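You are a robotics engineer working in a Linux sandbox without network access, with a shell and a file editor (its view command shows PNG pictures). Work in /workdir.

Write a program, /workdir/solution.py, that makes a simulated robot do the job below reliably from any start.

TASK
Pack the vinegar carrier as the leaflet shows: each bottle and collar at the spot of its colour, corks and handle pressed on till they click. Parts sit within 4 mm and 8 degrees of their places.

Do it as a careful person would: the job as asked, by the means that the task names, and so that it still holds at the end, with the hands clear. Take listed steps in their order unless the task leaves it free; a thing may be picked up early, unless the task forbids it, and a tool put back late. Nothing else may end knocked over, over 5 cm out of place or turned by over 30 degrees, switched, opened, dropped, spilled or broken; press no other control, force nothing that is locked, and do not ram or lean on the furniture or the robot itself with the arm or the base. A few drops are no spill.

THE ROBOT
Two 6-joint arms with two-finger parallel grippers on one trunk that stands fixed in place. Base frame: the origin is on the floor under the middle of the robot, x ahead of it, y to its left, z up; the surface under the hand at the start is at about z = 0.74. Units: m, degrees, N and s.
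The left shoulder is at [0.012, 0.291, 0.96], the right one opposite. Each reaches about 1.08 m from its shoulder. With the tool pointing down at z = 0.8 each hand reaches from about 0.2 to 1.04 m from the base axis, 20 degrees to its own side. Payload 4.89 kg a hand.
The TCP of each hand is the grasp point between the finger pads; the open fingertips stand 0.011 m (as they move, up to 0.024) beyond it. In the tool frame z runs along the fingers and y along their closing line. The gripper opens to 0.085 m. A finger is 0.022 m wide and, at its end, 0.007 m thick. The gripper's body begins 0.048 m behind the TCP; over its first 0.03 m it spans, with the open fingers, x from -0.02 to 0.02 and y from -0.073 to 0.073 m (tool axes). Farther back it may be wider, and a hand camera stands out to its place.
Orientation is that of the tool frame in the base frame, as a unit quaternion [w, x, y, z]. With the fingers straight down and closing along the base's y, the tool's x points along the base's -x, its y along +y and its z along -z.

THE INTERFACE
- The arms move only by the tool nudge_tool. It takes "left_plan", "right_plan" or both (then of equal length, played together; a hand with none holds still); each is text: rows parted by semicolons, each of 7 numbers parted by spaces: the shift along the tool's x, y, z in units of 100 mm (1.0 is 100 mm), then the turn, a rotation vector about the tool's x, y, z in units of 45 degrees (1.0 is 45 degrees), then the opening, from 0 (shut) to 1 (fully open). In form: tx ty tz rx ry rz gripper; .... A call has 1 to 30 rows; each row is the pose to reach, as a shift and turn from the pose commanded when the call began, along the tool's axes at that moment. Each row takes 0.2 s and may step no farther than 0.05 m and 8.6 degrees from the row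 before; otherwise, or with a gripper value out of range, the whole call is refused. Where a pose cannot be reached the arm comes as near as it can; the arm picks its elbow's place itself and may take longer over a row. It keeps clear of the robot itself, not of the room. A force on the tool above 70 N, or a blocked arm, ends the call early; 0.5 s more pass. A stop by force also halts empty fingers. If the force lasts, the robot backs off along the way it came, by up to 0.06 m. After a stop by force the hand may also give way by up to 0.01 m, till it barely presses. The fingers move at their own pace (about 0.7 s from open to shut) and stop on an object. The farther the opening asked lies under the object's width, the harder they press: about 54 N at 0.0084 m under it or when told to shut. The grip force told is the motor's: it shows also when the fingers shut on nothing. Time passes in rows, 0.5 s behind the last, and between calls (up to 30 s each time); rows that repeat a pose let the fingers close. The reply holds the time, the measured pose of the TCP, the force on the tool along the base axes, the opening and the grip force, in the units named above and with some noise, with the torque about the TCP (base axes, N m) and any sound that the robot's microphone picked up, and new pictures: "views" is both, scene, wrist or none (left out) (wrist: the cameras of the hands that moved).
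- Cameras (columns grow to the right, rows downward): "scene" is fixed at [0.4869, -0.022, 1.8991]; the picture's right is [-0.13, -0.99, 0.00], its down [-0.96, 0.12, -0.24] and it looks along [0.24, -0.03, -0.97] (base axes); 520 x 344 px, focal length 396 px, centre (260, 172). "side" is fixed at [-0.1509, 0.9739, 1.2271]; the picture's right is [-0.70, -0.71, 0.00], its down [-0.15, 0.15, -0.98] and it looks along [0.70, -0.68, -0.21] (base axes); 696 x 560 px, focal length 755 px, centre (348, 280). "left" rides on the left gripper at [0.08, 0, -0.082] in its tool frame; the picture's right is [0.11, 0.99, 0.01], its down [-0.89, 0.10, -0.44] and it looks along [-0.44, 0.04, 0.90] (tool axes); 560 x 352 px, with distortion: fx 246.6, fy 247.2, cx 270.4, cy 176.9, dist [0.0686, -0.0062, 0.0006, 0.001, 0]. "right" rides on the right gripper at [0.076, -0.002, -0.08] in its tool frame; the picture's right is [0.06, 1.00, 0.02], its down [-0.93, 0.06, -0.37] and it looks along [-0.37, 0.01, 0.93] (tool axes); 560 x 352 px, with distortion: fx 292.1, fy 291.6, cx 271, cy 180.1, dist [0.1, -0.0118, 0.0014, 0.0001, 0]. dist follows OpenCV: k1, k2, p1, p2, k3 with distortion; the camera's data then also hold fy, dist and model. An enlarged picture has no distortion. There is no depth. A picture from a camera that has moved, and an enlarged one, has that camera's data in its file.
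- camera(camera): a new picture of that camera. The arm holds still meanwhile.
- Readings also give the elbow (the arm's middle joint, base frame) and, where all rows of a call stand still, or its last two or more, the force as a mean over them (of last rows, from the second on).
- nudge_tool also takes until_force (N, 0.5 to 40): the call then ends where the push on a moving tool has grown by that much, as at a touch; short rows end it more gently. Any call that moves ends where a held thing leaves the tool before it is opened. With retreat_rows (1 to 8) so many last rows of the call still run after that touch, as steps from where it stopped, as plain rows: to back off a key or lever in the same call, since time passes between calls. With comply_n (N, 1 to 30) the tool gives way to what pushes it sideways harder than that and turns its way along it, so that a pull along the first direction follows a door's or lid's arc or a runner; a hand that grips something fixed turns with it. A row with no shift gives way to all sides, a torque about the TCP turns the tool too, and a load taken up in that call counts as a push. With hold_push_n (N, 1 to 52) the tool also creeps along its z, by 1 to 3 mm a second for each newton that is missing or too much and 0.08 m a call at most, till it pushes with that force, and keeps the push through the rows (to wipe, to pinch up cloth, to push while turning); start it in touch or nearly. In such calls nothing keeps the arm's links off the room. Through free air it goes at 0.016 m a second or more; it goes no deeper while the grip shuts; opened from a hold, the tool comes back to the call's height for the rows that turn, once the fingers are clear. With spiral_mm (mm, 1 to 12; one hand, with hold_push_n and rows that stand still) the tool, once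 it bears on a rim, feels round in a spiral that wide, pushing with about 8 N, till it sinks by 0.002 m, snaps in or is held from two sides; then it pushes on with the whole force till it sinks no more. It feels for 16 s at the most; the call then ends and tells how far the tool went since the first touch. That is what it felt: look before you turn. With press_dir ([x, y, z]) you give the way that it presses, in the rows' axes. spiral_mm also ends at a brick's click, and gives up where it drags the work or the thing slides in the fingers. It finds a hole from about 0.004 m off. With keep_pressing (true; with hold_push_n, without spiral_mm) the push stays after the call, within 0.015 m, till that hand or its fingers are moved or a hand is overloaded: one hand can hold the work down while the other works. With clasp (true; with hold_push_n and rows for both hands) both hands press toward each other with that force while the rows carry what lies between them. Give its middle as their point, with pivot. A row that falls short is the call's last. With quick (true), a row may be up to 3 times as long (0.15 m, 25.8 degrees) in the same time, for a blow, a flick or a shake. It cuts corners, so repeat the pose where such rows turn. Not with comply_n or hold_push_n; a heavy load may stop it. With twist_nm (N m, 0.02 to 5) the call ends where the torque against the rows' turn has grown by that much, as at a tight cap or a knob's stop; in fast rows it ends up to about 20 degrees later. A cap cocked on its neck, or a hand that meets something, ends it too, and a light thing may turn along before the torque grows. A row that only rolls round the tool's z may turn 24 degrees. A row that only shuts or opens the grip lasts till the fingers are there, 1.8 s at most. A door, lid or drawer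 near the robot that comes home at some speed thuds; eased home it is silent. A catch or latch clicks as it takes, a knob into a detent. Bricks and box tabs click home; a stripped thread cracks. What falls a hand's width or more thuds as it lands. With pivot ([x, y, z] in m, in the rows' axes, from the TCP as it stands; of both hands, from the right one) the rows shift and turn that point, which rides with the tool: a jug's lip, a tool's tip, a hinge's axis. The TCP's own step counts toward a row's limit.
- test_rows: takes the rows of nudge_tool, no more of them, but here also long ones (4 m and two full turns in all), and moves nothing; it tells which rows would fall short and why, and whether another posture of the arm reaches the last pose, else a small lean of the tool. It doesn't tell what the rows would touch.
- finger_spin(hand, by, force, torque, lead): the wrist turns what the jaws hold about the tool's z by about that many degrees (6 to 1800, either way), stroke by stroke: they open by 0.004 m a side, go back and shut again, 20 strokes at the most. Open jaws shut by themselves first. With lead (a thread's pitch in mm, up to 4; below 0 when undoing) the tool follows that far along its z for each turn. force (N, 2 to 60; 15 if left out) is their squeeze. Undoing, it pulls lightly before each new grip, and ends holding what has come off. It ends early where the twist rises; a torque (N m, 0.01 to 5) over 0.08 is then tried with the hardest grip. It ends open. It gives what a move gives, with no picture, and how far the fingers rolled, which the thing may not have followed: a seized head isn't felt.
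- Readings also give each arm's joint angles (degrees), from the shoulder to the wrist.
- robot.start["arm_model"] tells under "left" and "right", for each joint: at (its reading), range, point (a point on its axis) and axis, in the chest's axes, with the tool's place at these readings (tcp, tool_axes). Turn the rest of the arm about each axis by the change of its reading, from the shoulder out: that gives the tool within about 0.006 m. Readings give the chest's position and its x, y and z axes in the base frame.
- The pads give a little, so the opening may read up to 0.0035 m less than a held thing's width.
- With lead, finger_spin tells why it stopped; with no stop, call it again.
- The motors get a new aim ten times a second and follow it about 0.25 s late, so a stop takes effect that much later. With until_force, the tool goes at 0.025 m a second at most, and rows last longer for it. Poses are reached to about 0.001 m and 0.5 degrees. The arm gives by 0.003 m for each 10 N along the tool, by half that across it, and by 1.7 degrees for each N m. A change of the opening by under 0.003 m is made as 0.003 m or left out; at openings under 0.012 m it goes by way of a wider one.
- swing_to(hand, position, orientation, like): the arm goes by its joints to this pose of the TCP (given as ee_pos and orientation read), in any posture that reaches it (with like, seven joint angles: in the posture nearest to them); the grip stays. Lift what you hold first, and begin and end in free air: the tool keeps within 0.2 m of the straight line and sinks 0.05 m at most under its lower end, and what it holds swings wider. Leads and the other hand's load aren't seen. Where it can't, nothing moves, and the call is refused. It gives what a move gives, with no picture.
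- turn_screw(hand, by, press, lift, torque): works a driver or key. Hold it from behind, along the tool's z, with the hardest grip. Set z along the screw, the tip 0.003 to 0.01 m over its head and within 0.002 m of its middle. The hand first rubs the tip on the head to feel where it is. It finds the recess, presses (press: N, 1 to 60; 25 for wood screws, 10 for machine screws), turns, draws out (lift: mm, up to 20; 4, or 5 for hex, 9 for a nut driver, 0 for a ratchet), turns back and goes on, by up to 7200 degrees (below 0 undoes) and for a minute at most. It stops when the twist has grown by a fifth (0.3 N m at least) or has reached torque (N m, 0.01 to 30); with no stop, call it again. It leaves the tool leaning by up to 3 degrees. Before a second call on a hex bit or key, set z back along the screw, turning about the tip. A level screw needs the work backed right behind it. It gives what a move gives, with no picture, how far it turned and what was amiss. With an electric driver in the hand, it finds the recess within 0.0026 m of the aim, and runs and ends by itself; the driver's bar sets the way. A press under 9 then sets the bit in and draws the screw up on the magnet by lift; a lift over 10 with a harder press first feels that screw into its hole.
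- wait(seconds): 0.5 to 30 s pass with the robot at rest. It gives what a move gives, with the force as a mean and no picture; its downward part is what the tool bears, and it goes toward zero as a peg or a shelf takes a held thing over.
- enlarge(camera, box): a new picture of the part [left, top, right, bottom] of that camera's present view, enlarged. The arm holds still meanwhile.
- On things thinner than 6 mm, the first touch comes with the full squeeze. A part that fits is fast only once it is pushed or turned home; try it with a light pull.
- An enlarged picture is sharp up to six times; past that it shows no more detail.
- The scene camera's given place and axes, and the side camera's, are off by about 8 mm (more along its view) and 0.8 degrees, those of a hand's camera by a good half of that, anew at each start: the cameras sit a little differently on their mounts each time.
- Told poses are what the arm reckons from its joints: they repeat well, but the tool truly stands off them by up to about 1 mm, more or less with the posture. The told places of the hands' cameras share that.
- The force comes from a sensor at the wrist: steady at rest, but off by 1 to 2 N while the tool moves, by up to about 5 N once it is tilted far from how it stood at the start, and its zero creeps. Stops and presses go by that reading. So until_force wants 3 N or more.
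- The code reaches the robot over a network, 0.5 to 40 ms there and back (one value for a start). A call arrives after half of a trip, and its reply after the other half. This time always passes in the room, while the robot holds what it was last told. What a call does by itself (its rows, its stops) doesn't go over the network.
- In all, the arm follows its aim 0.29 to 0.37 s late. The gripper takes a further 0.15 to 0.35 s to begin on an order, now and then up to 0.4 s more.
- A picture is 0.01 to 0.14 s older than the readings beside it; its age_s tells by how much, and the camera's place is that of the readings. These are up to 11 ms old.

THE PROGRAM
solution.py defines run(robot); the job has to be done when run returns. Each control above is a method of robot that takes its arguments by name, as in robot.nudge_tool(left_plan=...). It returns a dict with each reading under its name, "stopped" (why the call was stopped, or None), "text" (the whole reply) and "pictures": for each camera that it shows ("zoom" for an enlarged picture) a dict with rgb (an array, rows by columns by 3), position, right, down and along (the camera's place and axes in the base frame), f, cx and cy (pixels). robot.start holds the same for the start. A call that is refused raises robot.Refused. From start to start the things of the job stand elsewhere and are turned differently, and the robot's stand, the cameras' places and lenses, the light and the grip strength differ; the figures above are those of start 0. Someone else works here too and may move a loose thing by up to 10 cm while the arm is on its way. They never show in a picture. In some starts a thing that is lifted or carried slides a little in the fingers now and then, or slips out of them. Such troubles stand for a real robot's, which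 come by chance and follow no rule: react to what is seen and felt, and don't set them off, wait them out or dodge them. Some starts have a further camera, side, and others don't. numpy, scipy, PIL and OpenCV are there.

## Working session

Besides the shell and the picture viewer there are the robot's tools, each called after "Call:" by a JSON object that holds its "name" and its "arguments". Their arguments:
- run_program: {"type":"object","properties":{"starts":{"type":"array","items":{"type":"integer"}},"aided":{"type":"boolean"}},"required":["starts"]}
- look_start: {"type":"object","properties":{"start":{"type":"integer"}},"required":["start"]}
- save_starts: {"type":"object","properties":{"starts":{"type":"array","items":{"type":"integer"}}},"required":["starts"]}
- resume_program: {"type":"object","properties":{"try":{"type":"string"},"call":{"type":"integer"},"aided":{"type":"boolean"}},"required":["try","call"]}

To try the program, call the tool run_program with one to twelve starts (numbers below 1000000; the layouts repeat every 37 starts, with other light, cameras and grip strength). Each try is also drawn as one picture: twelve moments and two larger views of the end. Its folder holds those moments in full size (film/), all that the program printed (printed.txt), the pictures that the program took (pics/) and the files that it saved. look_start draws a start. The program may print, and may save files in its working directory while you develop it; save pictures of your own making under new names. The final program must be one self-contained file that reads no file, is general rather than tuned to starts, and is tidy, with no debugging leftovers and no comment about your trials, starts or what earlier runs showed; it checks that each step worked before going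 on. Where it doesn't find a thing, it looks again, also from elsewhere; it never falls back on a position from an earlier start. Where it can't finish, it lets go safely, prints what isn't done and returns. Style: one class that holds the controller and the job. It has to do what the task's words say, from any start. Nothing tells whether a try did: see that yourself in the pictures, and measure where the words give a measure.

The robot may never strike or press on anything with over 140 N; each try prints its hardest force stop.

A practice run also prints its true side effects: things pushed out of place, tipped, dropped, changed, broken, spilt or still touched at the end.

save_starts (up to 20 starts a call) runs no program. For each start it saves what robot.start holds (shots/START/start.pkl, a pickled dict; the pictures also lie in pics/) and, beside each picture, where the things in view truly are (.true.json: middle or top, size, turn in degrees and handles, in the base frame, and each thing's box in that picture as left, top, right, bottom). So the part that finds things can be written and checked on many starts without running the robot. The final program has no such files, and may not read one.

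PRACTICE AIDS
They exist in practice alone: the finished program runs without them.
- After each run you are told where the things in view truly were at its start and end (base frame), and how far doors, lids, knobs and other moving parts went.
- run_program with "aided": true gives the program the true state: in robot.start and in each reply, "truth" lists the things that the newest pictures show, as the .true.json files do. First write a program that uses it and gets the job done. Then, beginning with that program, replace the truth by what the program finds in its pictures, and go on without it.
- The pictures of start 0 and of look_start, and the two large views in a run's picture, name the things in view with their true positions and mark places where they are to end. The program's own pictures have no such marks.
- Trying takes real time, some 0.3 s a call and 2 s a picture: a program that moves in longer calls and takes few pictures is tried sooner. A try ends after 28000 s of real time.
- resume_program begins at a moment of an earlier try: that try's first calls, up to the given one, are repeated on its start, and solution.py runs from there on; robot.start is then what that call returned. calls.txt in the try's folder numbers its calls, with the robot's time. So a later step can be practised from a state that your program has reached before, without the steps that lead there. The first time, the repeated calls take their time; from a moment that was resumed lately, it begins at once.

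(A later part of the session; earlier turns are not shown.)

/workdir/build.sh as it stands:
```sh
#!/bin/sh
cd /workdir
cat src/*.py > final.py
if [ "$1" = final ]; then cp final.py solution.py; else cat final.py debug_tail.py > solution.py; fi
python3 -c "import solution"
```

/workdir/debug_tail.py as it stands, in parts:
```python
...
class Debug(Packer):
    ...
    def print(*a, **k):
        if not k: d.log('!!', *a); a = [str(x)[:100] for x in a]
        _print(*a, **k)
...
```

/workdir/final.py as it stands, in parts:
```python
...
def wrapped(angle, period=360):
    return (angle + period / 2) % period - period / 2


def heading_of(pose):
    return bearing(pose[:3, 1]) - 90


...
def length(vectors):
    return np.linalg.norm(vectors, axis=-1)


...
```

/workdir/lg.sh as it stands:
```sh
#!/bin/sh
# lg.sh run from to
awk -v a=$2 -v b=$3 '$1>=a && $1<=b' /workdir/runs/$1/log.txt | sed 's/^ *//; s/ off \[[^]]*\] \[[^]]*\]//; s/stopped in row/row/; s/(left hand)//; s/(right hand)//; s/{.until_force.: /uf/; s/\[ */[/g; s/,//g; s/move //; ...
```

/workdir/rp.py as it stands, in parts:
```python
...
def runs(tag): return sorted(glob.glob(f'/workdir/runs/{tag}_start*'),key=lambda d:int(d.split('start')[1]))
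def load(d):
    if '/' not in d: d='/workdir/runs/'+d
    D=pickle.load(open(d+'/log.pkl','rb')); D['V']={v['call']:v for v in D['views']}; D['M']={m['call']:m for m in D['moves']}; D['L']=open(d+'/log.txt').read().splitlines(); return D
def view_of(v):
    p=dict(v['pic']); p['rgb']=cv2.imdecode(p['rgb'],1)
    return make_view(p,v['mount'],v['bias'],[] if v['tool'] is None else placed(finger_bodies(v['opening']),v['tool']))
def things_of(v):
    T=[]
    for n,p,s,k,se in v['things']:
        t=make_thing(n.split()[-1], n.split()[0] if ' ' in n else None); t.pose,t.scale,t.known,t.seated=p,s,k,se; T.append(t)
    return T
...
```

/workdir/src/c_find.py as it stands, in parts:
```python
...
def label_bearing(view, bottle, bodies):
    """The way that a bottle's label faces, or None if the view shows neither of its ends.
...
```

View /workdir/runs/024_start92/film.png

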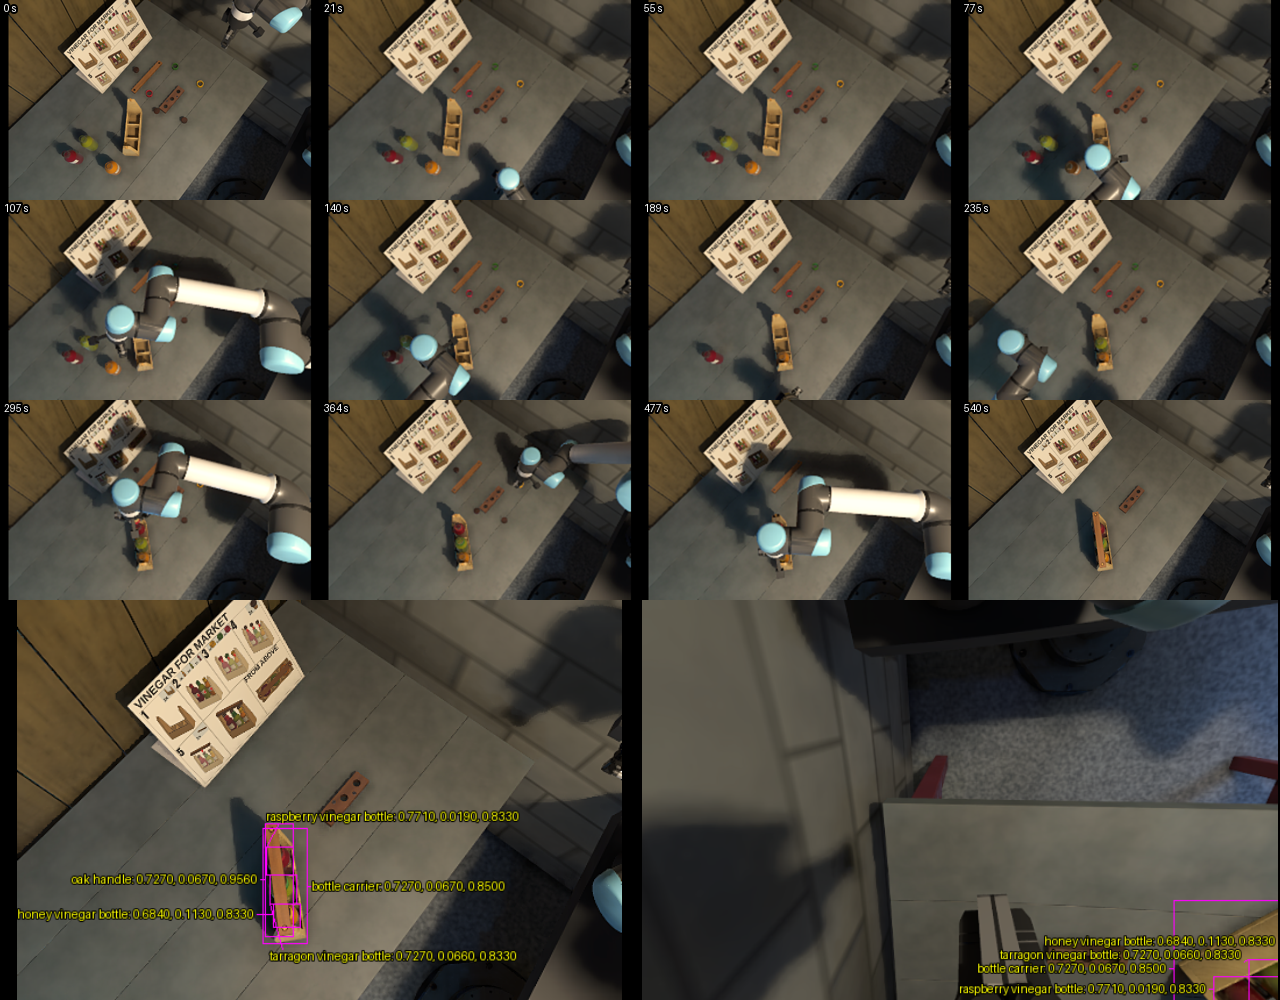

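```bash
cd /workdir && cat > u6.py <<'E'
exec(open('rp.py').read())
N={'red bottle': 'rasp', 'green bottle': 'tarr', 'yellow bottle': 'honey'}
o=[]
for d in runs('023')+runs('024'):
    D=load(d)
    for name in N:
        c=[int(l.split()[0]) for l in D['L'] if f' grip {name}' in l][-1]
        v=D['V'][c]; w=view_of(v); T=things_of(v); t=[t for t in T if t.name==name][0]
        x=[x for x in v['truth'] if N[name] in x['name']]
        if not x: continue
        t.pose=v['tool']@v['grip']; a=label_bearing(w,t,[])
        o.append('%d>%s'%(round(wrapped(heading_of(t.pose)-x[0]['yaw']+90)),'-' if a is None else round(wrapped(a-x[0]['yaw']+90))))
print(*o)
E
python3 u6.py
```

```text
-3>- -2>-1 0>2 4>0 -1>1 -2>0 0>- -2>- 1>- -1>- -2>-3 -1>-1 1>- -2>- 2>- -1>1 1>- 4>- -2>- -6>- 1>- -1>- -7>1 -1>0 -7>-1 2>-3 -2>-1 1>- 2>1 -1>-1 -2>-2 5>3 -2>0 -3>-1 -2>- 5>- -2>0 1>- 1>0 3>2 0>- 0>- -1>-1 1>1 0>2 1>2 0>-1 -1>1 0>-1 4>1 2>1 0>0 1>- 2>0 0>- 0>2 1>0 -1>0 0>- 0>- 1>- 1>- 1>- 0>1 0>1 0>-1 1>- 1>-2 0>-2 3>1 1>-2 0>-4
```

```bash
cd /workdir && ./build.sh && grep -n "^SABOTAGE" debug_tail.py && grep -n "LABEL_ARC =" final.py && awk 'length>120{print FILENAME": "FNR": "length}' final.py; python3 -m pyflakes final.py 2>&1 | head
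```

```text
107:SABOTAGE = ()
24:LABEL_RADIUS, LABEL_HEIGHTS, LABEL_ARC = 26.5 * MM, (56 * MM, 98 * MM), 112
python3.13: No module named pyflakes
```

Call:
{"name": "run_program", "arguments": {"starts": [113,114,115,116,117,118,119,120,123,124,127,130], "aided": true}}

```text
start 113: the program ran to its end; ended at 600 s after 452 calls; force stops 0; side effects: none; picture: runs/025_start113/film.png
truly, at the start (base frame, m): bottle carrier middle [0.689, 0.092, 0.856], turned -99.0 degrees; raspberry vinegar bottle middle [0.592, 0.341, 0.832], turned -102.0 degrees; red neck collar middle [0.625, -0.306, 0.755], turned 7.0 degrees; tarragon vinegar bottle middle [0.737, 0.269, 0.832], turned 120.0 degrees; green neck collar middle [0.62, -0.241, 0.755], turned -23.0 degrees; honey vinegar bottle middle [0.521, 0.17, 0.832], turned -89.0 degrees; yellow neck collar middle [0.704, -0.108, 0.755], turned -82.0 degrees; cork stopper middle [0.459, -0.32, 0.761], turned -7.0 degrees; cork stopper middle [0.612, -0.38, 0.761], turned -147.0 degrees; cork stopper middle [0.67, -0.229, 0.761], turned 143.0 degrees; oak handle middle [0.767, -0.213, 0.755], turned -87.0 degrees
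truly, at the end (base frame, m): bottle carrier middle [0.674, 0.077, 0.856], turned -99.0 degrees; raspberry vinegar bottle middle [0.684, 0.137, 0.839], turned -100.0 degrees; red neck collar middle [0.685, 0.137, 0.894], turned 134.0 degrees; tarragon vinegar bottle middle [0.674, 0.075, 0.839], turned -99.0 degrees; green neck collar middle [0.674, 0.075, 0.894], turned 70.0 degrees; honey vinegar bottle middle [0.665, 0.017, 0.839], turned -104.0 degrees; yellow neck collar middle [0.665, 0.018, 0.894], turned 14.0 degrees; cork stopper middle [0.674, 0.075, 0.922], turned 79.0 degrees; cork stopper middle [0.665, 0.017, 0.922], turned -55.0 degrees; cork stopper middle [0.684, 0.137, 0.922], turned -162.0 degrees; oak handle middle [0.674, 0.077, 0.956], turned -99.0 degrees
Setback: stopped in row 5 (left hand): the held thing left the tool; the commanded pose is now the m
The carrier is packed.
off 1.0/-1 2.1/0 0.9/-5 1.8 2.2 1.5 T3 0.7 2.0 0.6 0.3
calls 452 clock 600.2 cpu 39 carrier collar collar

start 114: the program ran to its end; ended at 525 s after 414 calls; force stops 0; side effects: none; picture: runs/025_start114/film.png
truly, at the start (base frame, m): bottle carrier middle [0.57, 0.102, 0.861], turned 22.0 degrees; raspberry vinegar bottle middle [0.617, 0.21, 0.835], turned 108.0 degrees; red neck collar middle [0.721, -0.181, 0.753], turned 23.0 degrees; tarragon vinegar bottle middle [0.691, 0.456, 0.835], turned -41.0 degrees; green neck collar middle [0.728, -0.106, 0.753], turned 10.0 degrees; honey vinegar bottle middle [0.774, 0.161, 0.835], turned -32.0 degrees; yellow neck collar middle [0.616, -0.34, 0.753], turned -177.0 degrees; cork stopper middle [0.672, -0.094, 0.759], turned -129.0 degrees; cork stopper middle [0.522, -0.218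, 0.759], turned -178.0 degrees; cork stopper middle [0.677, -0.021, 0.759], turned 160.0 degrees; oak handle middle [0.817, -0.123, 0.753], turned -107.0 degrees
truly, at the end (base frame, m): bottle carrier middle [0.57, 0.102, 0.861], turned 22.0 degrees; raspberry vinegar bottle middle [0.509, 0.078, 0.844], turned 22.0 degrees; red neck collar middle [0.509, 0.078, 0.903], turned 37.0 degrees; tarragon vinegar bottle middle [0.57, 0.103, 0.844], turned 21.0 degrees; green neck collar middle [0.57, 0.103, 0.903], turned 25.0 degrees; honey vinegar bottle middle [0.63, 0.128, 0.844], turned 25.0 degrees; yellow neck collar middle [0.63, 0.128, 0.903], turned -149.0 degrees; cork stopper middle [0.63, 0.128, 0.933], turned -121.0 degrees; cork stopper middle [0.57, 0.103, 0.933], turned -166.0 degrees; cork stopper middle [0.509, 0.078, 0.933], turned 157.0 degrees; oak handle middle [0.57, 0.102, 0.97], turned -157.0 degrees
The carrier is packed.
off 1.4/0 1.1/-1 1.1/3 1.3 1.0 1.0 1.4 1.1 1.1 1.0
calls 414 clock 524.9 cpu 27 bottle

start 115: the program ran to its end; ended at 546 s after 385 calls; force stops 0; side effects: none; picture: runs/025_start115/film.png
truly, at the start (base frame, m): bottle carrier middle [0.696, 0.085, 0.851], turned -74.0 degrees; raspberry vinegar bottle middle [0.804, 0.423, 0.827], turned 34.0 degrees; red neck collar middle [0.691, -0.23, 0.751], turned 141.0 degrees; tarragon vinegar bottle middle [0.784, 0.283, 0.827], turned -24.0 degrees; green neck collar middle [0.851, 0.045, 0.751], turned -60.0 degrees; honey vinegar bottle middle [0.631, 0.436, 0.827], turned 46.0 degrees; yellow neck collar middle [0.807, -0.278, 0.751], turned -145.0 degrees; cork stopper middle [0.783, -0.176, 0.757], turned 78.0 degrees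; cork stopper middle [0.924, 0.171, 0.757], turned -24.0 degrees; cork stopper middle [0.613, 0.061, 0.757], turned 139.0 degrees; oak handle middle [0.885, -0.119, 0.751], turned -78.0 degrees
truly, at the end (base frame, m): bottle carrier middle [0.696, 0.085, 0.851], turned -74.0 degrees; raspberry vinegar bottle middle [0.68, 0.143, 0.835], turned -74.0 degrees; red neck collar middle [0.68, 0.143, 0.889], turned 155.0 degrees; tarragon vinegar bottle middle [0.697, 0.086, 0.835], turned -79.0 degrees; green neck collar middle [0.697, 0.086, 0.889], turned -113.0 degrees; honey vinegar bottle middle [0.713, 0.028, 0.835], turned -69.0 degrees; yellow neck collar middle [0.713, 0.028, 0.889], turned -36.0 degrees; cork stopper middle [0.697, 0.086, 0.916], turned 170.0 degrees; cork stopper middle [0.68, 0.143, 0.916], turned -89.0 degrees; cork stopper middle [0.713, 0.028, 0.916], turned 84.0 degrees; oak handle middle [0.696, 0.085, 0.95], turned 106.0 degrees
The carrier is packed.
off 0.6/0 1.4/-5 0.9/5 0.6 1.4 1.0 0.7 1.5 1.0 0.1
calls 385 clock 546.3 cpu 24

start 116: the program ran to its end; ended at 577 s after 433 calls; force stops 0; side effects: none; picture: runs/025_start116/film.png
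truly, at the start (base frame, m): bottle carrier middle [0.637, 0.209, 0.858], turned 12.0 degrees; raspberry vinegar bottle middle [0.572, 0.372, 0.834], turned -172.0 degrees; red neck collar middle [0.64, 0.01, 0.758], turned -125.0 degrees; tarragon vinegar bottle middle [0.714, 0.431, 0.834], turned -15.0 degrees; green neck collar middle [0.697, -0.268, 0.758], turned 90.0 degrees; honey vinegar bottle middle [0.78, 0.304, 0.834], turned -180.0 degrees; yellow neck collar middle [0.625, -0.109, 0.758], turned -56.0 degrees; cork stopper middle [0.464, 0.009, 0.763], turned -29.0 degrees; cork stopper middle [0.544, 0.047, 0.763], turned -12.0 degrees; cork stopper middle [0.458, -0.17, 0.763], turned 115.0 degrees; oak handle middle [0.693, -0.047, 0.758], turned -83.0 degrees; leaflet middle [0.912, -0.151, 0.874], turned -90.0 degrees
truly, at the end (base frame, m): bottle carrier middle [0.593, 0.165, 0.858], turned 0.0 degrees; raspberry vinegar bottle middle [0.531, 0.166, 0.842], turned -1.0 degrees; red neck collar middle [0.531, 0.166, 0.896], turned -132.0 degrees; tarragon vinegar bottle middle [0.593, 0.166, 0.842], turned -1.0 degrees; green neck collar middle [0.594, 0.166, 0.896], turned 90.0 degrees; honey vinegar bottle middle [0.654, 0.166, 0.842], turned 1.0 degrees; yellow neck collar middle [0.654, 0.166, 0.896], turned -70.0 degrees; cork stopper middle [0.593, 0.166, 0.924], turned 2.0 degrees; cork stopper middle [0.531, 0.166, 0.924], turned -47.0 degrees; cork stopper middle [0.654, 0.166, 0.924], turned 100.0 degrees; oak handle middle [0.593, 0.165, 0.958], turned -179.0 degrees
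The carrier is packed.
off 2.1/-1 1.0/-1 0.6/1 2.2 1.5 0.8 2.1 1.0 0.6 0.3
calls 433 clock 577.4 cpu 28 carrier bottle

start 117: the program ran to its end; ended at 523 s after 377 calls; force stops 0; side effects: none; picture: runs/025_start117/film.png
truly, at the start (base frame, m): bottle carrier middle [0.693, 0.069, 0.85], turned -88.0 degrees; raspberry vinegar bottle middle [0.778, 0.372, 0.824], turned -45.0 degrees; red neck collar middle [0.554, -0.078, 0.742], turned 128.0 degrees; tarragon vinegar bottle middle [0.725, 0.279, 0.824], turned -119.0 degrees; green neck collar middle [0.837, -0.18, 0.742], turned -94.0 degrees; honey vinegar bottle middle [0.537, 0.275, 0.824], turned 148.0 degrees; yellow neck collar middle [0.779, -0.117, 0.742], turned 177.0 degrees; cork stopper middle [0.596, 0.094, 0.749], turned 178.0 degrees; cork stopper middle [0.772, -0.187, 0.749], turned -2.0 degrees; cork stopper middle [0.644, -0.32, 0.749], turned -113.0 degrees; oak handle middle [0.812, 0.1, 0.742], turned 89.0 degrees
truly, at the end (base frame, m): bottle carrier middle [0.694, 0.069, 0.85], turned -88.0 degrees; raspberry vinegar bottle middle [0.692, 0.134, 0.833], turned -89.0 degrees; red neck collar middle [0.692, 0.135, 0.891], turned -161.0 degrees; tarragon vinegar bottle middle [0.694, 0.069, 0.833], turned -92.0 degrees; green neck collar middle [0.694, 0.069, 0.891], turned -13.0 degrees; honey vinegar bottle middle [0.695, 0.005, 0.833], turned -85.0 degrees; yellow neck collar middle [0.695, 0.005, 0.891], turned -126.0 degrees; cork stopper middle [0.695, 0.005, 0.921], turned 105.0 degrees; cork stopper middle [0.692, 0.134, 0.921], turned 79.0 degrees; cork stopper middle [0.694, 0.069, 0.921], turned -16.0 degrees; oak handle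 middle [0.694, 0.069, 0.958], turned -88.0 degrees
The carrier is packed.
off 0.5/-1 0.3/-4 1.7/3 1.2 T3 0.4 1.8 0.5 0.2 1.7 1.0
calls 377 clock 523.4 cpu 23

start 118: the program ran to its end; ended at 534 s after 401 calls; force stops 0; side effects: none; picture: runs/025_start118/film.png
truly, at the start (base frame, m): bottle carrier middle [0.769, 0.103, 0.854], turned 79.0 degrees; raspberry vinegar bottle middle [0.871, 0.168, 0.828], turned -94.0 degrees; red neck collar middle [0.775, -0.176, 0.745], turned -134.0 degrees; tarragon vinegar bottle middle [0.584, 0.178, 0.828], turned 22.0 degrees; green neck collar middle [0.791, -0.325, 0.745], turned -54.0 degrees; honey vinegar bottle middle [0.664, 0.28, 0.828], turned -116.0 degrees; yellow neck collar middle [0.804, -0.064, 0.745], turned 62.0 degrees; cork stopper middle [0.676, -0.34, 0.752], turned -129.0 degrees; cork stopper middle [0.696, -0.269, 0.752], turned -11.0 degrees; cork stopper middle [0.662, -0.036, 0.752], turned -171.0 degrees; oak handle middle [0.854, -0.211, 0.745], turned -75.0 degrees
truly, at the end (base frame, m): bottle carrier middle [0.559, -0.017, 0.854], turned 79.0 degrees; raspberry vinegar bottle middle [0.545, -0.083, 0.837], turned 74.0 degrees; red neck collar middle [0.545, -0.083, 0.896], turned -65.0 degrees; tarragon vinegar bottle middle [0.56, -0.018, 0.837], turned 78.0 degrees; green neck collar middle [0.56, -0.017, 0.896], turned 9.0 degrees; honey vinegar bottle middle [0.572, 0.048, 0.837], turned 77.0 degrees; yellow neck collar middle [0.572, 0.048, 0.896], turned -174.0 degrees; cork stopper middle [0.572, 0.048, 0.926], turned -2.0 degrees; cork stopper middle [0.56, -0.018, 0.926], turned 68.0 degrees; cork stopper middle [0.545, -0.083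, 0.926], turned -143.0 degrees; oak handle middle [0.559, -0.017, 0.964], turned 79.0 degrees
Setback: the green collar has moved
Setback: stopped in row 8 (right hand): the held thing left the tool; the commanded pose is now the 
The carrier is packed.
off 1.9/-5 1.5/-1 0.7/-2 1.8 1.0 0.4 1.8 1.4 0.4 1.5
calls 401 clock 533.6 cpu 28 carrier

start 119: the program ran to its end; ended at 519 s after 389 calls; force stops 0; side effects: none; picture: runs/025_start119/film.png
truly, at the start (base frame, m): bottle carrier middle [0.737, 0.171, 0.851], turned -99.0 degrees; raspberry vinegar bottle middle [0.745, 0.436, 0.825], turned 63.0 degrees; red neck collar middle [0.793, -0.139, 0.742], turned 138.0 degrees; tarragon vinegar bottle middle [0.628, 0.319, 0.825], turned -168.0 degrees; green neck collar middle [0.83, 0.013, 0.742], turned 98.0 degrees; honey vinegar bottle middle [0.927, 0.29, 0.825], turned -68.0 degrees; yellow neck collar middle [0.762, -0.064, 0.742], turned 167.0 degrees; cork stopper middle [0.651, 0.181, 0.748], turned -73.0 degrees; cork stopper middle [0.623, 0.09, 0.748], turned -13.0 degrees; cork stopper middle [0.827, 0.239, 0.748], turned -12.0 degrees; oak handle middle [0.909, 0.059, 0.742], turned -77.0 degrees
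truly, at the end (base frame, m): bottle carrier middle [0.573, -0.099, 0.851], turned -87.0 degrees; raspberry vinegar bottle middle [0.57, -0.032, 0.834], turned -87.0 degrees; red neck collar middle [0.569, -0.032, 0.893], turned -136.0 degrees; tarragon vinegar bottle middle [0.573, -0.1, 0.834], turned -87.0 degrees; green neck collar middle [0.573, -0.1, 0.893], turned 30.0 degrees; honey vinegar bottle middle [0.575, -0.165, 0.834], turned -88.0 degrees; yellow neck collar middle [0.575, -0.165, 0.893], turned -107.0 degrees; cork stopper middle [0.57, -0.032, 0.923], turned -150.0 degrees; cork stopper middle [0.573, -0.1, 0.923], turned -111.0 degrees; cork stopper middle [0.575, -0.165, 0.923], turned -95.0 degrees; oak handle middle [0.573, -0.099, 0.961], turned -87.0 degrees
The carrier is packed.
off 1.0/0 1.2/0 1.1/-1 1.4 ? 0.9 0.8 1.0 0.9 0.9
calls 389 clock 518.6 cpu 23 carrier

start 120: the program ran to its end; ended at 562 s after 408 calls; force stops 0; side effects: none; picture: runs/025_start120/film.png
truly, at the start (base frame, m): bottle carrier middle [0.88, 0.01, 0.842], turned -118.0 degrees; raspberry vinegar bottle middle [0.993, 0.149, 0.819], turned -11.0 degrees; red neck collar middle [0.697, -0.343, 0.743], turned -79.0 degrees; tarragon vinegar bottle middle [0.752, 0.169, 0.819], turned 145.0 degrees; green neck collar middle [0.802, -0.287, 0.743], turned -45.0 degrees; honey vinegar bottle middle [0.854, 0.275, 0.819], turned 22.0 degrees; yellow neck collar middle [0.821, -0.169, 0.743], turned -176.0 degrees; cork stopper middle [0.76, -0.07, 0.749], turned 147.0 degrees; cork stopper middle [0.661, 0.096, 0.749], turned 21.0 degrees; cork stopper middle [0.601, -0.101, 0.749], turned 5.0 degrees; oak handle middle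 [0.916, -0.329, 0.743], turned -59.0 degrees
truly, at the end (base frame, m): bottle carrier middle [0.716, -0.005, 0.842], turned -130.0 degrees; raspberry vinegar bottle middle [0.755, 0.04, 0.826], turned -131.0 degrees; red neck collar middle [0.755, 0.04, 0.88], turned -52.0 degrees; tarragon vinegar bottle middle [0.716, -0.007, 0.826], turned -131.0 degrees; green neck collar middle [0.716, -0.007, 0.881], turned 5.0 degrees; honey vinegar bottle middle [0.677, -0.051, 0.826], turned -131.0 degrees; yellow neck collar middle [0.677, -0.051, 0.88], turned -134.0 degrees; cork stopper middle [0.716, -0.007, 0.908], turned 72.0 degrees; cork stopper middle [0.677, -0.051, 0.908], turned 85.0 degrees; cork stopper middle [0.755, 0.04, 0.908], turned 160.0 degrees; oak handle middle [0.716, -0.005, 0.942], turned 50.0 degrees
The carrier is packed.
off 0.8/-1 2.0/-1 0.3/-1 0.9 2.1 T3 0.4 1.1 2.1 0.7 1.3
calls 408 clock 562.1 cpu 29 carrier bottle

start 123: the program ran to its end; ended at 502 s after 387 calls; force stops 0; side effects: none; picture: runs/025_start123/film.png
truly, at the start (base frame, m): bottle carrier middle [0.666, 0.028, 0.852], turned 20.0 degrees; raspberry vinegar bottle middle [0.762, 0.163, 0.826], turned 43.0 degrees; red neck collar middle [0.745, -0.291, 0.744], turned 62.0 degrees; tarragon vinegar bottle middle [0.538, 0.199, 0.826], turned 35.0 degrees; green neck collar middle [0.7, -0.148, 0.744], turned -138.0 degrees; honey vinegar bottle middle [0.759, 0.297, 0.826], turned 82.0 degrees; yellow neck collar middle [0.77, -0.18, 0.744], turned -36.0 degrees; cork stopper middle [0.857, -0.341, 0.75], turned 22.0 degrees; cork stopper middle [0.871, 0.007, 0.75], turned 76.0 degrees; cork stopper middle [0.673, -0.342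, 0.75], turned -99.0 degrees; oak handle middle [0.816, -0.166, 0.744], turned -76.0 degrees
truly, at the end (base frame, m): bottle carrier middle [0.667, 0.029, 0.852], turned 20.0 degrees; raspberry vinegar bottle middle [0.606, 0.006, 0.835], turned 17.0 degrees; red neck collar middle [0.606, 0.006, 0.894], turned 81.0 degrees; tarragon vinegar bottle middle [0.667, 0.029, 0.835], turned 21.0 degrees; green neck collar middle [0.667, 0.029, 0.894], turned -118.0 degrees; honey vinegar bottle middle [0.728, 0.052, 0.835], turned 20.0 degrees; yellow neck collar middle [0.728, 0.052, 0.894], turned -29.0 degrees; cork stopper middle [0.667, 0.029, 0.924], turned 48.0 degrees; cork stopper middle [0.728, 0.052, 0.924], turned 76.0 degrees; cork stopper middle [0.606, 0.006, 0.924], turned -74.0 degrees; oak handle middle [0.667, 0.029, 0.96], turned 20.0 degrees
The carrier is packed.
off 0.5/-3 0.4/1 0.5/0 0.4 0.3 0.4 0.8 0.7 0.8 0.3
calls 387 clock 501.9 cpu 25

start 124: the program ran to its end; ended at 486 s after 366 calls; force stops 0; side effects: none; picture: runs/025_start124/film.png
truly, at the start (base frame, m): bottle carrier middle [0.736, 0.012, 0.846], turned -101.0 degrees; raspberry vinegar bottle middle [0.653, 0.11, 0.821], turned 19.0 degrees; red neck collar middle [0.599, -0.378, 0.74], turned 151.0 degrees; tarragon vinegar bottle middle [0.862, 0.322, 0.821], turned -57.0 degrees; green neck collar middle [0.734, -0.157, 0.74], turned 132.0 degrees; honey vinegar bottle middle [0.892, 0.107, 0.821], turned -7.0 degrees; yellow neck collar middle [0.744, -0.222, 0.74], turned -27.0 degrees; cork stopper middle [0.826, 0.197, 0.746], turned 68.0 degrees; cork stopper middle [0.87, -0.026, 0.746], turned -58.0 degrees; cork stopper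 middle [0.604, -0.068, 0.746], turned -119.0 degrees; oak handle middle [0.863, -0.186, 0.74], turned -88.0 degrees
truly, at the end (base frame, m): bottle carrier middle [0.736, 0.012, 0.846], turned -101.0 degrees; raspberry vinegar bottle middle [0.75, 0.076, 0.829], turned -102.0 degrees; red neck collar middle [0.75, 0.077, 0.887], turned -103.0 degrees; tarragon vinegar bottle middle [0.737, 0.011, 0.829], turned -103.0 degrees; green neck collar middle [0.737, 0.011, 0.887], turned 166.0 degrees; honey vinegar bottle middle [0.724, -0.05, 0.829], turned -101.0 degrees; yellow neck collar middle [0.724, -0.05, 0.887], turned 46.0 degrees; cork stopper middle [0.737, 0.011, 0.916], turned -29.0 degrees; cork stopper middle [0.724, -0.05, 0.916], turned -25.0 degrees; cork stopper middle [0.75, 0.076, 0.916], turned -57.0 degrees; oak handle middle [0.736, 0.012, 0.952], turned -102.0 degrees
Setback: the red collar has moved
The carrier is packed.
off 1.9/-1 1.4/-2 1.0/0 2.7 1.4 1.0 T3 1.9 1.5 1.0 0.9
calls 366 clock 486.3 cpu 27

start 127: the program ran to its end; ended at 497 s after 367 calls; force stops 0; side effects: none; picture: runs/025_start127/film.png
truly, at the start (base frame, m): bottle carrier middle [0.619, 0.056, 0.842], turned -81.0 degrees; raspberry vinegar bottle middle [0.739, 0.29, 0.818], turned -40.0 degrees; red neck collar middle [0.674, -0.229, 0.744], turned -79.0 degrees; tarragon vinegar bottle middle [0.637, 0.487, 0.818], turned 94.0 degrees; green neck collar middle [0.696, -0.17, 0.744], turned 117.0 degrees; honey vinegar bottle middle [0.563, 0.341, 0.818], turned -33.0 degrees; yellow neck collar middle [0.742, 0.038, 0.744], turned 14.0 degrees; cork stopper middle [0.512, 0.03, 0.75], turned 161.0 degrees; cork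 stopper middle [0.784, 0.076, 0.75], turned 9.0 degrees; cork stopper middle [0.855, -0.135, 0.75], turned 164.0 degrees; oak handle middle [0.77, -0.131, 0.744], turned -102.0 degrees
truly, at the end (base frame, m): bottle carrier middle [0.619, 0.056, 0.842], turned -81.0 degrees; raspberry vinegar bottle middle [0.61, 0.114, 0.826], turned -82.0 degrees; red neck collar middle [0.61, 0.114, 0.879], turned 94.0 degrees; tarragon vinegar bottle middle [0.618, 0.055, 0.826], turned -82.0 degrees; green neck collar middle [0.618, 0.055, 0.879], turned -156.0 degrees; honey vinegar bottle middle [0.629, -0.001, 0.826], turned -82.0 degrees; yellow neck collar middle [0.629, -0.001, 0.879], turned -131.0 degrees; cork stopper middle [0.618, 0.055, 0.906], turned 109.0 degrees; cork stopper middle [0.629, -0.001, 0.906], turned -57.0 degrees; cork stopper middle [0.61, 0.114, 0.906], turned -108.0 degrees; oak handle middle [0.619, 0.056, 0.939], turned -81.0 degrees
The carrier is packed.
off 0.4/-1 1.5/-1 1.5/-1 0.5 1.5 1.6 0.2 1.4 1.5 0.2
calls 367 clock 496.7 cpu 23

start 130: the program ran to its end; ended at 558 s after 399 calls; force stops 0; side effects: none; picture: runs/025_start130/film.png
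truly, at the start (base frame, m): bottle carrier middle [0.864, 0.082, 0.842], turned 11.0 degrees; raspberry vinegar bottle middle [0.94, 0.224, 0.819], turned -68.0 degrees; red neck collar middle [0.747, -0.094, 0.745], turned -69.0 degrees; tarragon vinegar bottle middle [0.66, 0.059, 0.819], turned 113.0 degrees; green neck collar middle [0.859, -0.357, 0.745], turned 74.0 degrees; honey vinegar bottle middle [0.934, 0.386, 0.819], turned 177.0 degrees; yellow neck collar middle [0.851, -0.247, 0.745], turned 106.0 degrees; cork stopper middle [0.649, -0.273, 0.751], turned -97.0 degrees; cork stopper middle [0.698, 0.003, 0.751], turned 3.0 degrees; cork stopper middle [0.718, -0.139, 0.751], turned -172.0 degrees; oak handle middle [0.949, -0.164, 0.745], turned -106.0 degrees
truly, at the end (base frame, m): bottle carrier middle [0.612, 0.203, 0.841], turned -39.0 degrees; raspberry vinegar bottle middle [0.567, 0.24, 0.826], turned -45.0 degrees; red neck collar middle [0.567, 0.24, 0.878], turned -146.0 degrees; tarragon vinegar bottle middle [0.613, 0.204, 0.826], turned -40.0 degrees; green neck collar middle [0.613, 0.204, 0.878], turned 39.0 degrees; honey vinegar bottle middle [0.658, 0.166, 0.826], turned -45.0 degrees; yellow neck collar middle [0.658, 0.166, 0.878], turned 64.0 degrees; cork stopper middle [0.613, 0.204, 0.905], turned -139.0 degrees; cork stopper middle [0.658, 0.166, 0.905], turned -11.0 degrees; cork stopper middle [0.567, 0.24, 0.905], turned 137.0 degrees; oak handle middle [0.612, 0.203, 0.938], turned 141.0 degrees
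The carrier is packed.
off 0.5/-6 1.5/-1 1.2/-6 0.1 1.4 1.0 0.7 1.6 1.2 1.3
calls 399 clock 558.2 cpu 27 carrier
```

```bash
cd /workdir && grep -E "blocked|REACH|thud|crack|\*\* moved" runs/02[345]_*/log.txt | sed -e 's/off \[[^]]*\] \[[^]]*\]//; s/runs\///; s/\/log.txt//' | cut -c1-170; echo; python3 - <<'E'
exec(open('rp.py').read())
for d in runs('023')+runs('024')+runs('025'):
    D=load(d)
    for m in D['moves']:
        f=np.array(m['force'])
        if not m['o'] and length(f)>7.5 and not (f[2]>40): print(d[-12:],m['call'],m['hand'],m['held'],f,m['told'][:3,3]*1000,m['rows'])
E
echo; grep -E "==|!!" runs/025_start113/log.txt | cut -c1-100; grep -E "==|!!" runs/025_start118/log.txt | cut -c1-100
```

```text
023_start78:347 475.4 ** moved oak handle [ 612.   27. 1005.] by 400 tilt 17
023_start79:277 376.9 ** moved cork stopper [489.  74. 764.] by 61 tilt 7
023_start83:303 403.3 ** moved cork stopper [558. -35. 749.] by 79 tilt 0
023_start85:188 254.9 ** moved red neck collar [ 857. -145.  743.] by 28 tilt 0
023_start85:191 258.0 ** moved red neck collar [ 876. -112.  743.] by 38 tilt 0
024_start112:251 336.3 ** moved green neck collar [ 762. -406.  754.] by 30 tilt 0
024_start112:254 339.5 ** moved green neck collar [ 760. -370.  754.] by 36 tilt 0
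024_start76:205 277.8 ** moved cork stopper [ 672. -174.  761.] by 55 tilt 0
024_start86:342 436.6 ** moved cork stopper [893.  58. 750.] by 56 tilt 0
024_start86:346 448.2 ** moved cork stopper [904.  83. 750.] by 27 tilt 0
024_start90:214 300.4 ** moved yellow neck collar [741.   2. 744.] by 36 tilt 0
024_start90:217 305.5 ** moved yellow neck collar [740. -44. 744.] by 46 tilt 0
024_start91:186 258.4 ** moved green neck collar [ 818. -121.  748.] by 27 tilt 0
024_start91:189 261.5 ** moved green neck collar [816. -64. 748.] by 57 tilt 0
025_start113: 93 136.2 ** moved honey vinegar bottle [531. 161. 832.] by 13 tilt 0
025_start118:195 273.6 ** moved green neck collar [ 774. -280.  745.] by 48 tilt 0
025_start118:198 277.0 ** moved green neck collar [ 763. -250.  745.] by 32 tilt 0
025_start118:369 490.3 ** moved oak handle [ 799. -182.  745.] by 62 tilt 0
025_start124:151 220.8 ** moved red neck collar [ 640. -390.  740.] by 43 tilt 0
025_start124:154 223.8 ** moved red neck collar [ 690. -405.  740.] by 52 tilt 0

/023_start76 91 left bottle [ 0.   0.  -7.6] [592.1  32.9 986.9] 1
/023_start81 115 left bottle [ 0.   0.2 -7.8] [610.3 197.  962.8] 20
/023_start81 116 left bottle [ 0.3  0.  -8.1] [617.7 185.6 962.9] 10
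/023_start81 117 left bottle [ 0.1 -0.2 -8.1] [616.8 185.2 994.4] 1
/023_start81 120 left bottle [ 0.   0.1 -7.8] [682.9 139.2 995. ] 8
/023_start82 103 left bottle [ -0.9  -0.1 -10.2] [654.6 -95.3 960.9] 29
/023_start82 104 left bottle [ -1.2   0.5 -10.5] [654.6 -95.2 991.5] 1
/023_start82 107 left bottle [-0.7  0.  -9.8] [574.8 -99.7 991.8] 8
/023_start82 108 left bottle [ -1.    1.4 -10. ] [ 573.9 -100.1  982. ] 1
/023_start82 127 left bottle [ -0.1  -0.6 -12. ] [ 656.2 -153.9  959.1] 25
/023_start82 128 left bottle [ -0.6   0.9 -11. ] [ 656.6 -154.3  990.6] 1
/023_start82 131 left bottle [  0.3   1.  -12.1] [ 576.9 -159.   990.8] 8
/023_start82 132 left bottle [ -0.7   0.4 -11.8] [ 577.2 -163.7  981. ] 1
/023_start82 155 left bottle [ -0.6   0.6 -12.9] [663.9 -25.1 958.8] 30
/023_start82 156 left bottle [  0.    0.7 -12.8] [649.7 -32.8 958.9] 10
/023_start82 157 left bottle [ -0.5   0.7 -13. ] [649.5 -32.4 989.7] 1
/023_start82 160 left bottle [ -0.8   1.6 -12.7] [570.3 -37.1 990.3] 8
/023_start82 161 left bottle [ -0.6   0.7 -12.6] [569.9 -33.3 981. ] 1
/024_start92 94 left bottle [ 0.  -0.6 -8.7] [747.5 172.  957.1] 20
/024_start92 95 left bottle [ 0.1  0.2 -8.9] [742.  162.5 956.9] 8
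/024_start92 96 left bottle [ 0.7  0.2 -9.4] [742.4 162.5 986. ] 1
/024_start92 99 left bottle [-0.1  0.  -8.9] [685.5 109.7 986. ] 8
/024_start92 100 left bottle [ 0.3 -0.3 -8.4] [682.8 112.7 976.4] 1
/024_start92 128 left bottle [ 1.3 -1.  -8.7] [569.4 237.3 956.9] 17
/024_start92 130 left bottle [ 1.4 -0.4 -8.3] [569.3 236.9 949.4] 1
/024_start92 144 left bottle [-0.7  0.1 -9.1] [783.  118.4 957.3] 17
/024_start92 145 left bottle [-0.3  0.1 -9.5] [783.6 118.9 985.4] 1
/024_start92 148 left bottle [ 0.7  0.1 -9.1] [727.1  66.3 986.1] 8
/024_start92 149 left bottle [ 0.1 -0.4 -8.6] [726.7  65.5 975.7] 1
/024_start92 169 left bottle [ 0.3 -0.1 -8.1] [822.7  76.7 957.5] 22
/024_start92 170 left bottle [ 0.1  0.1 -8.2] [822.7  77.5 985.4] 1
/024_start92 173 left bottle [ 0.6 -0.2 -8.3] [766.8  23.2 985.7] 8
/024_start92 174 left bottle [ 0.4  0.4 -7.6] [769.3  20.4 976.5] 1
024_start111 164 left bottle [-0.3  0.6 -8.1] [746.3  50.4 960. ] 19
025_start114 84 left bottle [ 0.4 -0.4 -8.5] [557.6 254.1 970.4] 6
025_start114 86 left bottle [-0.2 -0.5 -8.3] [558.  254.1 962.6] 1
025_start114 115 left bottle [-0.3  0.3 -8.3] [482.1 151.6 971.3] 18
025_start114 116 left bottle [-0.2  0.7 -9.5] [ 481.   152.3 1001.6] 1
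025_start114 119 left bottle [-0.4  0.5 -8.9] [ 511.9   77.7 1001.6] 8
025_start114 120 left bottle [ 0.3 -0.2 -8.1] [507.8  76.7 991.5] 1

 40  56.3 == bring carrier
 73 108.2 == pack yellow bottle
 88 128.6 !! Setback: stopped in row 5 (left hand): the held thing left the tool; the commanded pose
 90 131.8 == pack yellow bottle
119 171.5 == pack green bottle
153 216.1 == pack red bottle
178 249.5 == pack red collar
212 289.7 == pack green collar
215 292.9 == bring green collar
231 315.8 == bring green collar
291 397.9 == pack yellow collar
328 443.1 == pack cork
358 478.2 == pack cork
389 517.3 == pack cork
420 555.8 == pack handle
451 600.2 !! The carrier is packed.
452 600.2 !! calls 452 clock 600.2 cpu 39 carrier collar collar
 39  56.0 == bring carrier
 71 109.7 == pack green bottle
101 149.5 == pack yellow bottle
126 185.6 == pack red bottle
151 223.0 == pack red collar
189 267.8 == pack green collar
195 273.6 !! Setback: the green collar has moved
195 273.6 == pack green collar
230 317.1 == pack yellow collar
262 357.2 == pack cork
288 391.6 == pack cork
314 419.1 == pack cork
352 466.1 == pack handle
364 481.9 !! Setback: stopped in row 8 (right hand): the held thing left the tool; the commanded pos
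366 485.0 == pack handle
400 533.6 !! The carrier is packed.
401 533.6 !! calls 401 clock 533.6 cpu 28 carrier
```

```bash
cd /workdir && ./lg.sh 024_start76 163 212 | grep -E "cork|collar|==" | cut -c1-140 | head -24; echo; ./lg.sh 025_start113 212 262 | grep -E "cork|collar|==|touch" | cut -c1-140; echo; ./lg.sh 023_start78 341 364 | cut -c1-150
```

```text
165 M right green collar True sup 0.95/0.93 sh 0.87 [620.6 -240.4 746.9] d [-1.1 5.8] err [0.6 0.6 -0.2] tilt 0
166 M right cork True sup 0.87/0.84 sh 1.00 [670.4 -228.5 746.9] d [-1.4 5.8] err [0.4 0.5 -0.4] tilt 0
167 M right cork True sup 0.85/0.79 sh 1.00 [613.2 -379.7 746.9] d [-1.4 8.9] err [1.2 0.3 -0.4] tilt 0
168 M right cork True sup 0.75/0.73 sh 0.65 [457.8 -320.8 746.9] d [-0.3 8.5] err [-1.2 -0.8 -0.4] tilt 0
171 M right red collar True sup 1.00/1.00 sh 1.00 [625.5 -306.1 746.9] d [-0.1 0.1] err [0.5 -0.1 -0.2] tilt 0
182 took red collar sup 0.94/0.92 sh 1.00 [-0.1 0. 18.2] d [-0.1 0. -0. ] raw [0. 0. 0.] -0.0 err [0.7 -0.1 -0.2] tilt 0
186 grip red collar sup 0.97/0.95 sh 1.00 [-0.1 0. 18.2] d [0. 0. 0.] raw [-0.5 -0.1 0.3] -0.2 err [-0. 0.8 0.3] tilt 0
189 grip red collar sup 0.94/0.91 sh 1.00 [-0.1 0. 18.2] d [0. 0. 0.] raw [-0.3 0.2 0.5] -0.1 err [-0.1 0.2 -0.4] tilt 0
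193 grip red collar sup 0.94/0.90 sh 1.00 [-0.1 0. 18.2] d [0. 0. 0.] raw [-0.3 -0. -0.2] -0.0 err [-0.1 -0.1 -0.4] tilt 0
198 M right red collar True sup 1.00/1.00 sh 0.74 [683.5 137.4 886.3] d [0.1 0.1] err [0.5 0.4 0.1] tilt 0
198 == pack green collar
200 M right green collar True sup 0.94/0.92 sh 0.87 [620.4 -240.4 746.9] d [-0.2 0. ] err [0.4 0.6 -0.2] tilt 0
202 M right yellow collar True sup 0.95/0.93 sh 0.79 [704.4 -107.9 746.9] d [-1.9 3. ] err [0.4 0.1 -0.2] tilt 0
205 ** moved cork stopper [672. -174. 761.] by 55 tilt 0
205 M right green collar True sup 0.96/0.94 sh 0.83 [620.8 -240.3 746.9] d [0.4 0.1] err [0.8 0.7 -0.2] tilt 0

212 M right red collar True sup 0.97/0.95 sh 0.73 [684.2 137.4 887.1] d [-0.4 0.8] err [0.2 0.4 1. ] tilt 2
212 == pack green collar
214 M right green collar True sup 0.95/0.92 sh 0.82 [620.2 -240.4 747.5] d [-1.9 -0.9] err [0.2 0.6 0.4] tilt 0
215 == bring green collar
218 M right cork True sup 0.95/0.93 sh 1.00 [670.2 -228.6 747.5] d [-1.1 -0.7] err [0.2 0.4 0.3] tilt 0
222 took cork sup 0.88/0.87 sh 1.00 [-0.6 0. 22.1] d [-0.4 -0. -0. ] raw [0. 0. 0.] 0.0 err [0.5 0.2 0.3] tilt 0
224 grip cork sup 0.90/0.88 sh 1.00 [-0.6 0. 22.1] d [0. 0. 0.] raw [0.3 0. 0.5] 0.9 err [0.4 0.6 0.7] tilt 0
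226 r 12 [490.3 -198.3 783.2] F [0.4 -0.1 1.7] op 28.9/0.0 g 26.6 uf4} row 12 : touch 
230 M right green collar True sup 0.95/0.92 sh 0.82 [620.3 -240.6 747.5] d [0.1 -0.2] err [0.3 0.4 0.4] tilt 0
231 == bring green collar
234 M right green collar True sup 0.96/0.93 sh 0.73 [620.3 -240.3 747.5] d [0. 0.3] err [0.3 0.7 0.4] tilt 0
249 took green collar sup 0.98/0.97 sh 0.67 [-0.4 0.1 18.6] d [-0.4 0.1 0. ] raw [0. 0. 0.] -0.0 err [0.7 -0.1 0.4] tilt 0
251 grip green collar sup 0.98/0.95 sh 0.95 [-0.4 0.1 18.6] d [0. 0. 0.] raw [-0. 0.4 0.1] -0.3 err [0.4 0.3 0.4] tilt 0
253 r 12 [500.1 -105.3 771.4] F [-0.1 0.0 1.4] op 31.2/30.9 g 1.2 uf4} row 12 : touch 
257 M right green collar True sup 0.98/0.96 sh 1.00 [499.9 -105.4 747.5] d [-0.8 -0.3] err [-0.1 0.6 0.4] tilt 0
262 M right green collar True sup 1.00/1.00 sh 1.00 [500.2 -105.5 747.5] d [0.3 -0. ] err [0.2 0.5 0.4] tilt 0

341 r 5 [880.1 -93. 769.9] F [-0.9 -0.5 -1.2] op 38.7/39.3 g 0.0 uf6} 
342 r 3 [880. -93. 769.9] F [-0.8 -0.7 -1.0] op 23.2/0.0 g 88.7 
343 took handle sup 0.89/0.85 sh 0.62 [-27.4 0.5 18.9] d [0.3 0.5 -0. ] raw [0. 0. 0.] 0.0 err [0.1 -0.7 -0. ] tilt 0 yaw 0.1
344 r 4 [857.4 -84.7 819.5] F [-0.2 -1.1 -2.0] op 23.2/0.0 g 88.8 
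345 r 6 [856.9 -84.7 1042.1] F [-0.9 -0.2 -1.9] op 23.2/0.0 g 89.0 
346 r 22 [618.8 2.7 1043. ] F [-0.9 -1.1 -1.9] op 23.2/0.0 g 89.0 
347 ** moved oak handle [612. 27. 1005.] by 400 tilt 17
347 grip handle sup 0.71/0.66 sh 0.68 [-28.8 0.7 30.9] d [-1.4 0.3 11.9] raw [-1.3 0.3 12. ] 10.7 err [-1.7 3.2 7.1] tilt 17 yaw 0.6
348 M right carrier True sup 0.79/0.67 sh 0.70 [696.3 84.6 743.2] d [0.1 -0.2] err [0.3 -0.4 -0.5] tilt 0 yaw -0.2
349 r 5 [705.6 52.4 1042.5] F [-1.1 -0.6 -1.5] op 23.2/0.0 g 88.6 
350 r 4 [705. 52.6 994.3] F [-1.7 2.2 -0.7] op 23.2/0.0 g 88.7 
351 r 10 [705.4 52.4 984.4] F [-2.0 2.2 -0.5] op 23.2/0.0 g 88.2 uf4} 
352 r 5 [705.4 52.1 980.3] F [-1.8 0.4 1.0] op 23.2/0.0 g 89.0 uf10} row 5 : touch 
353 r 3 [705.3 51.8 979.8] F [-0.7 0.0 -1.4] op 39.7/39.3 g 0.1 
354 r 2 [705.6 51.8 1043.4] F [-0.9 -0.1 -1.9] op 39.7/39.3 g 0.1 
355 r 1 [705.6 51.9 1043.3] F [-1.0 0.2 -1.6] op 39.7/39.3 g 0.0 
356 M right handle True sup 0.89/0.82 sh 1.00 [696.5 84.4 941.8] d [0.2 -0.3] err [-0.5 0.4 -1.5] tilt 0 yaw -0.3
357 r 2 [696.3 84.4 1042.8] F [-0.4 -0.9 -1.4] op 0.0/0.0 g 71.3 
358 r 2 [696.2 84.8 993.3] F [-0.9 -0.7 -1.3] op 0.0/0.0 g 70.9 
359 r 5 [696.4 84.8 982.5] F [-0.5 -0.6 0.1] op 0.0/0.0 g 79.0 uf5} row 5 : touch 
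360 r 8 [696.1 85.1 981.1] F [-5.7 -4.2 51.0] op 0.0/0.0 g 78.9 {'hold_push_n': 52} snap 
361 r 1 [696.2 85.1 981.4] F [-0.8 1.2 3.2] op 0.0/0.0 g 78.7 
362 r 2 [697. 84.9 1041.1] F [-0.8 -0.4 -1.6] op 0.0/0.0 g 70.4 
363 r 16 [318.9 -418.4 1121.2] F [-0.6 -0.8 -1.8] op 0.0/0.0 g 70.9 
363 !! The carrier is packed.
364 !! calls 364 clock 499.2 cpu 21
```

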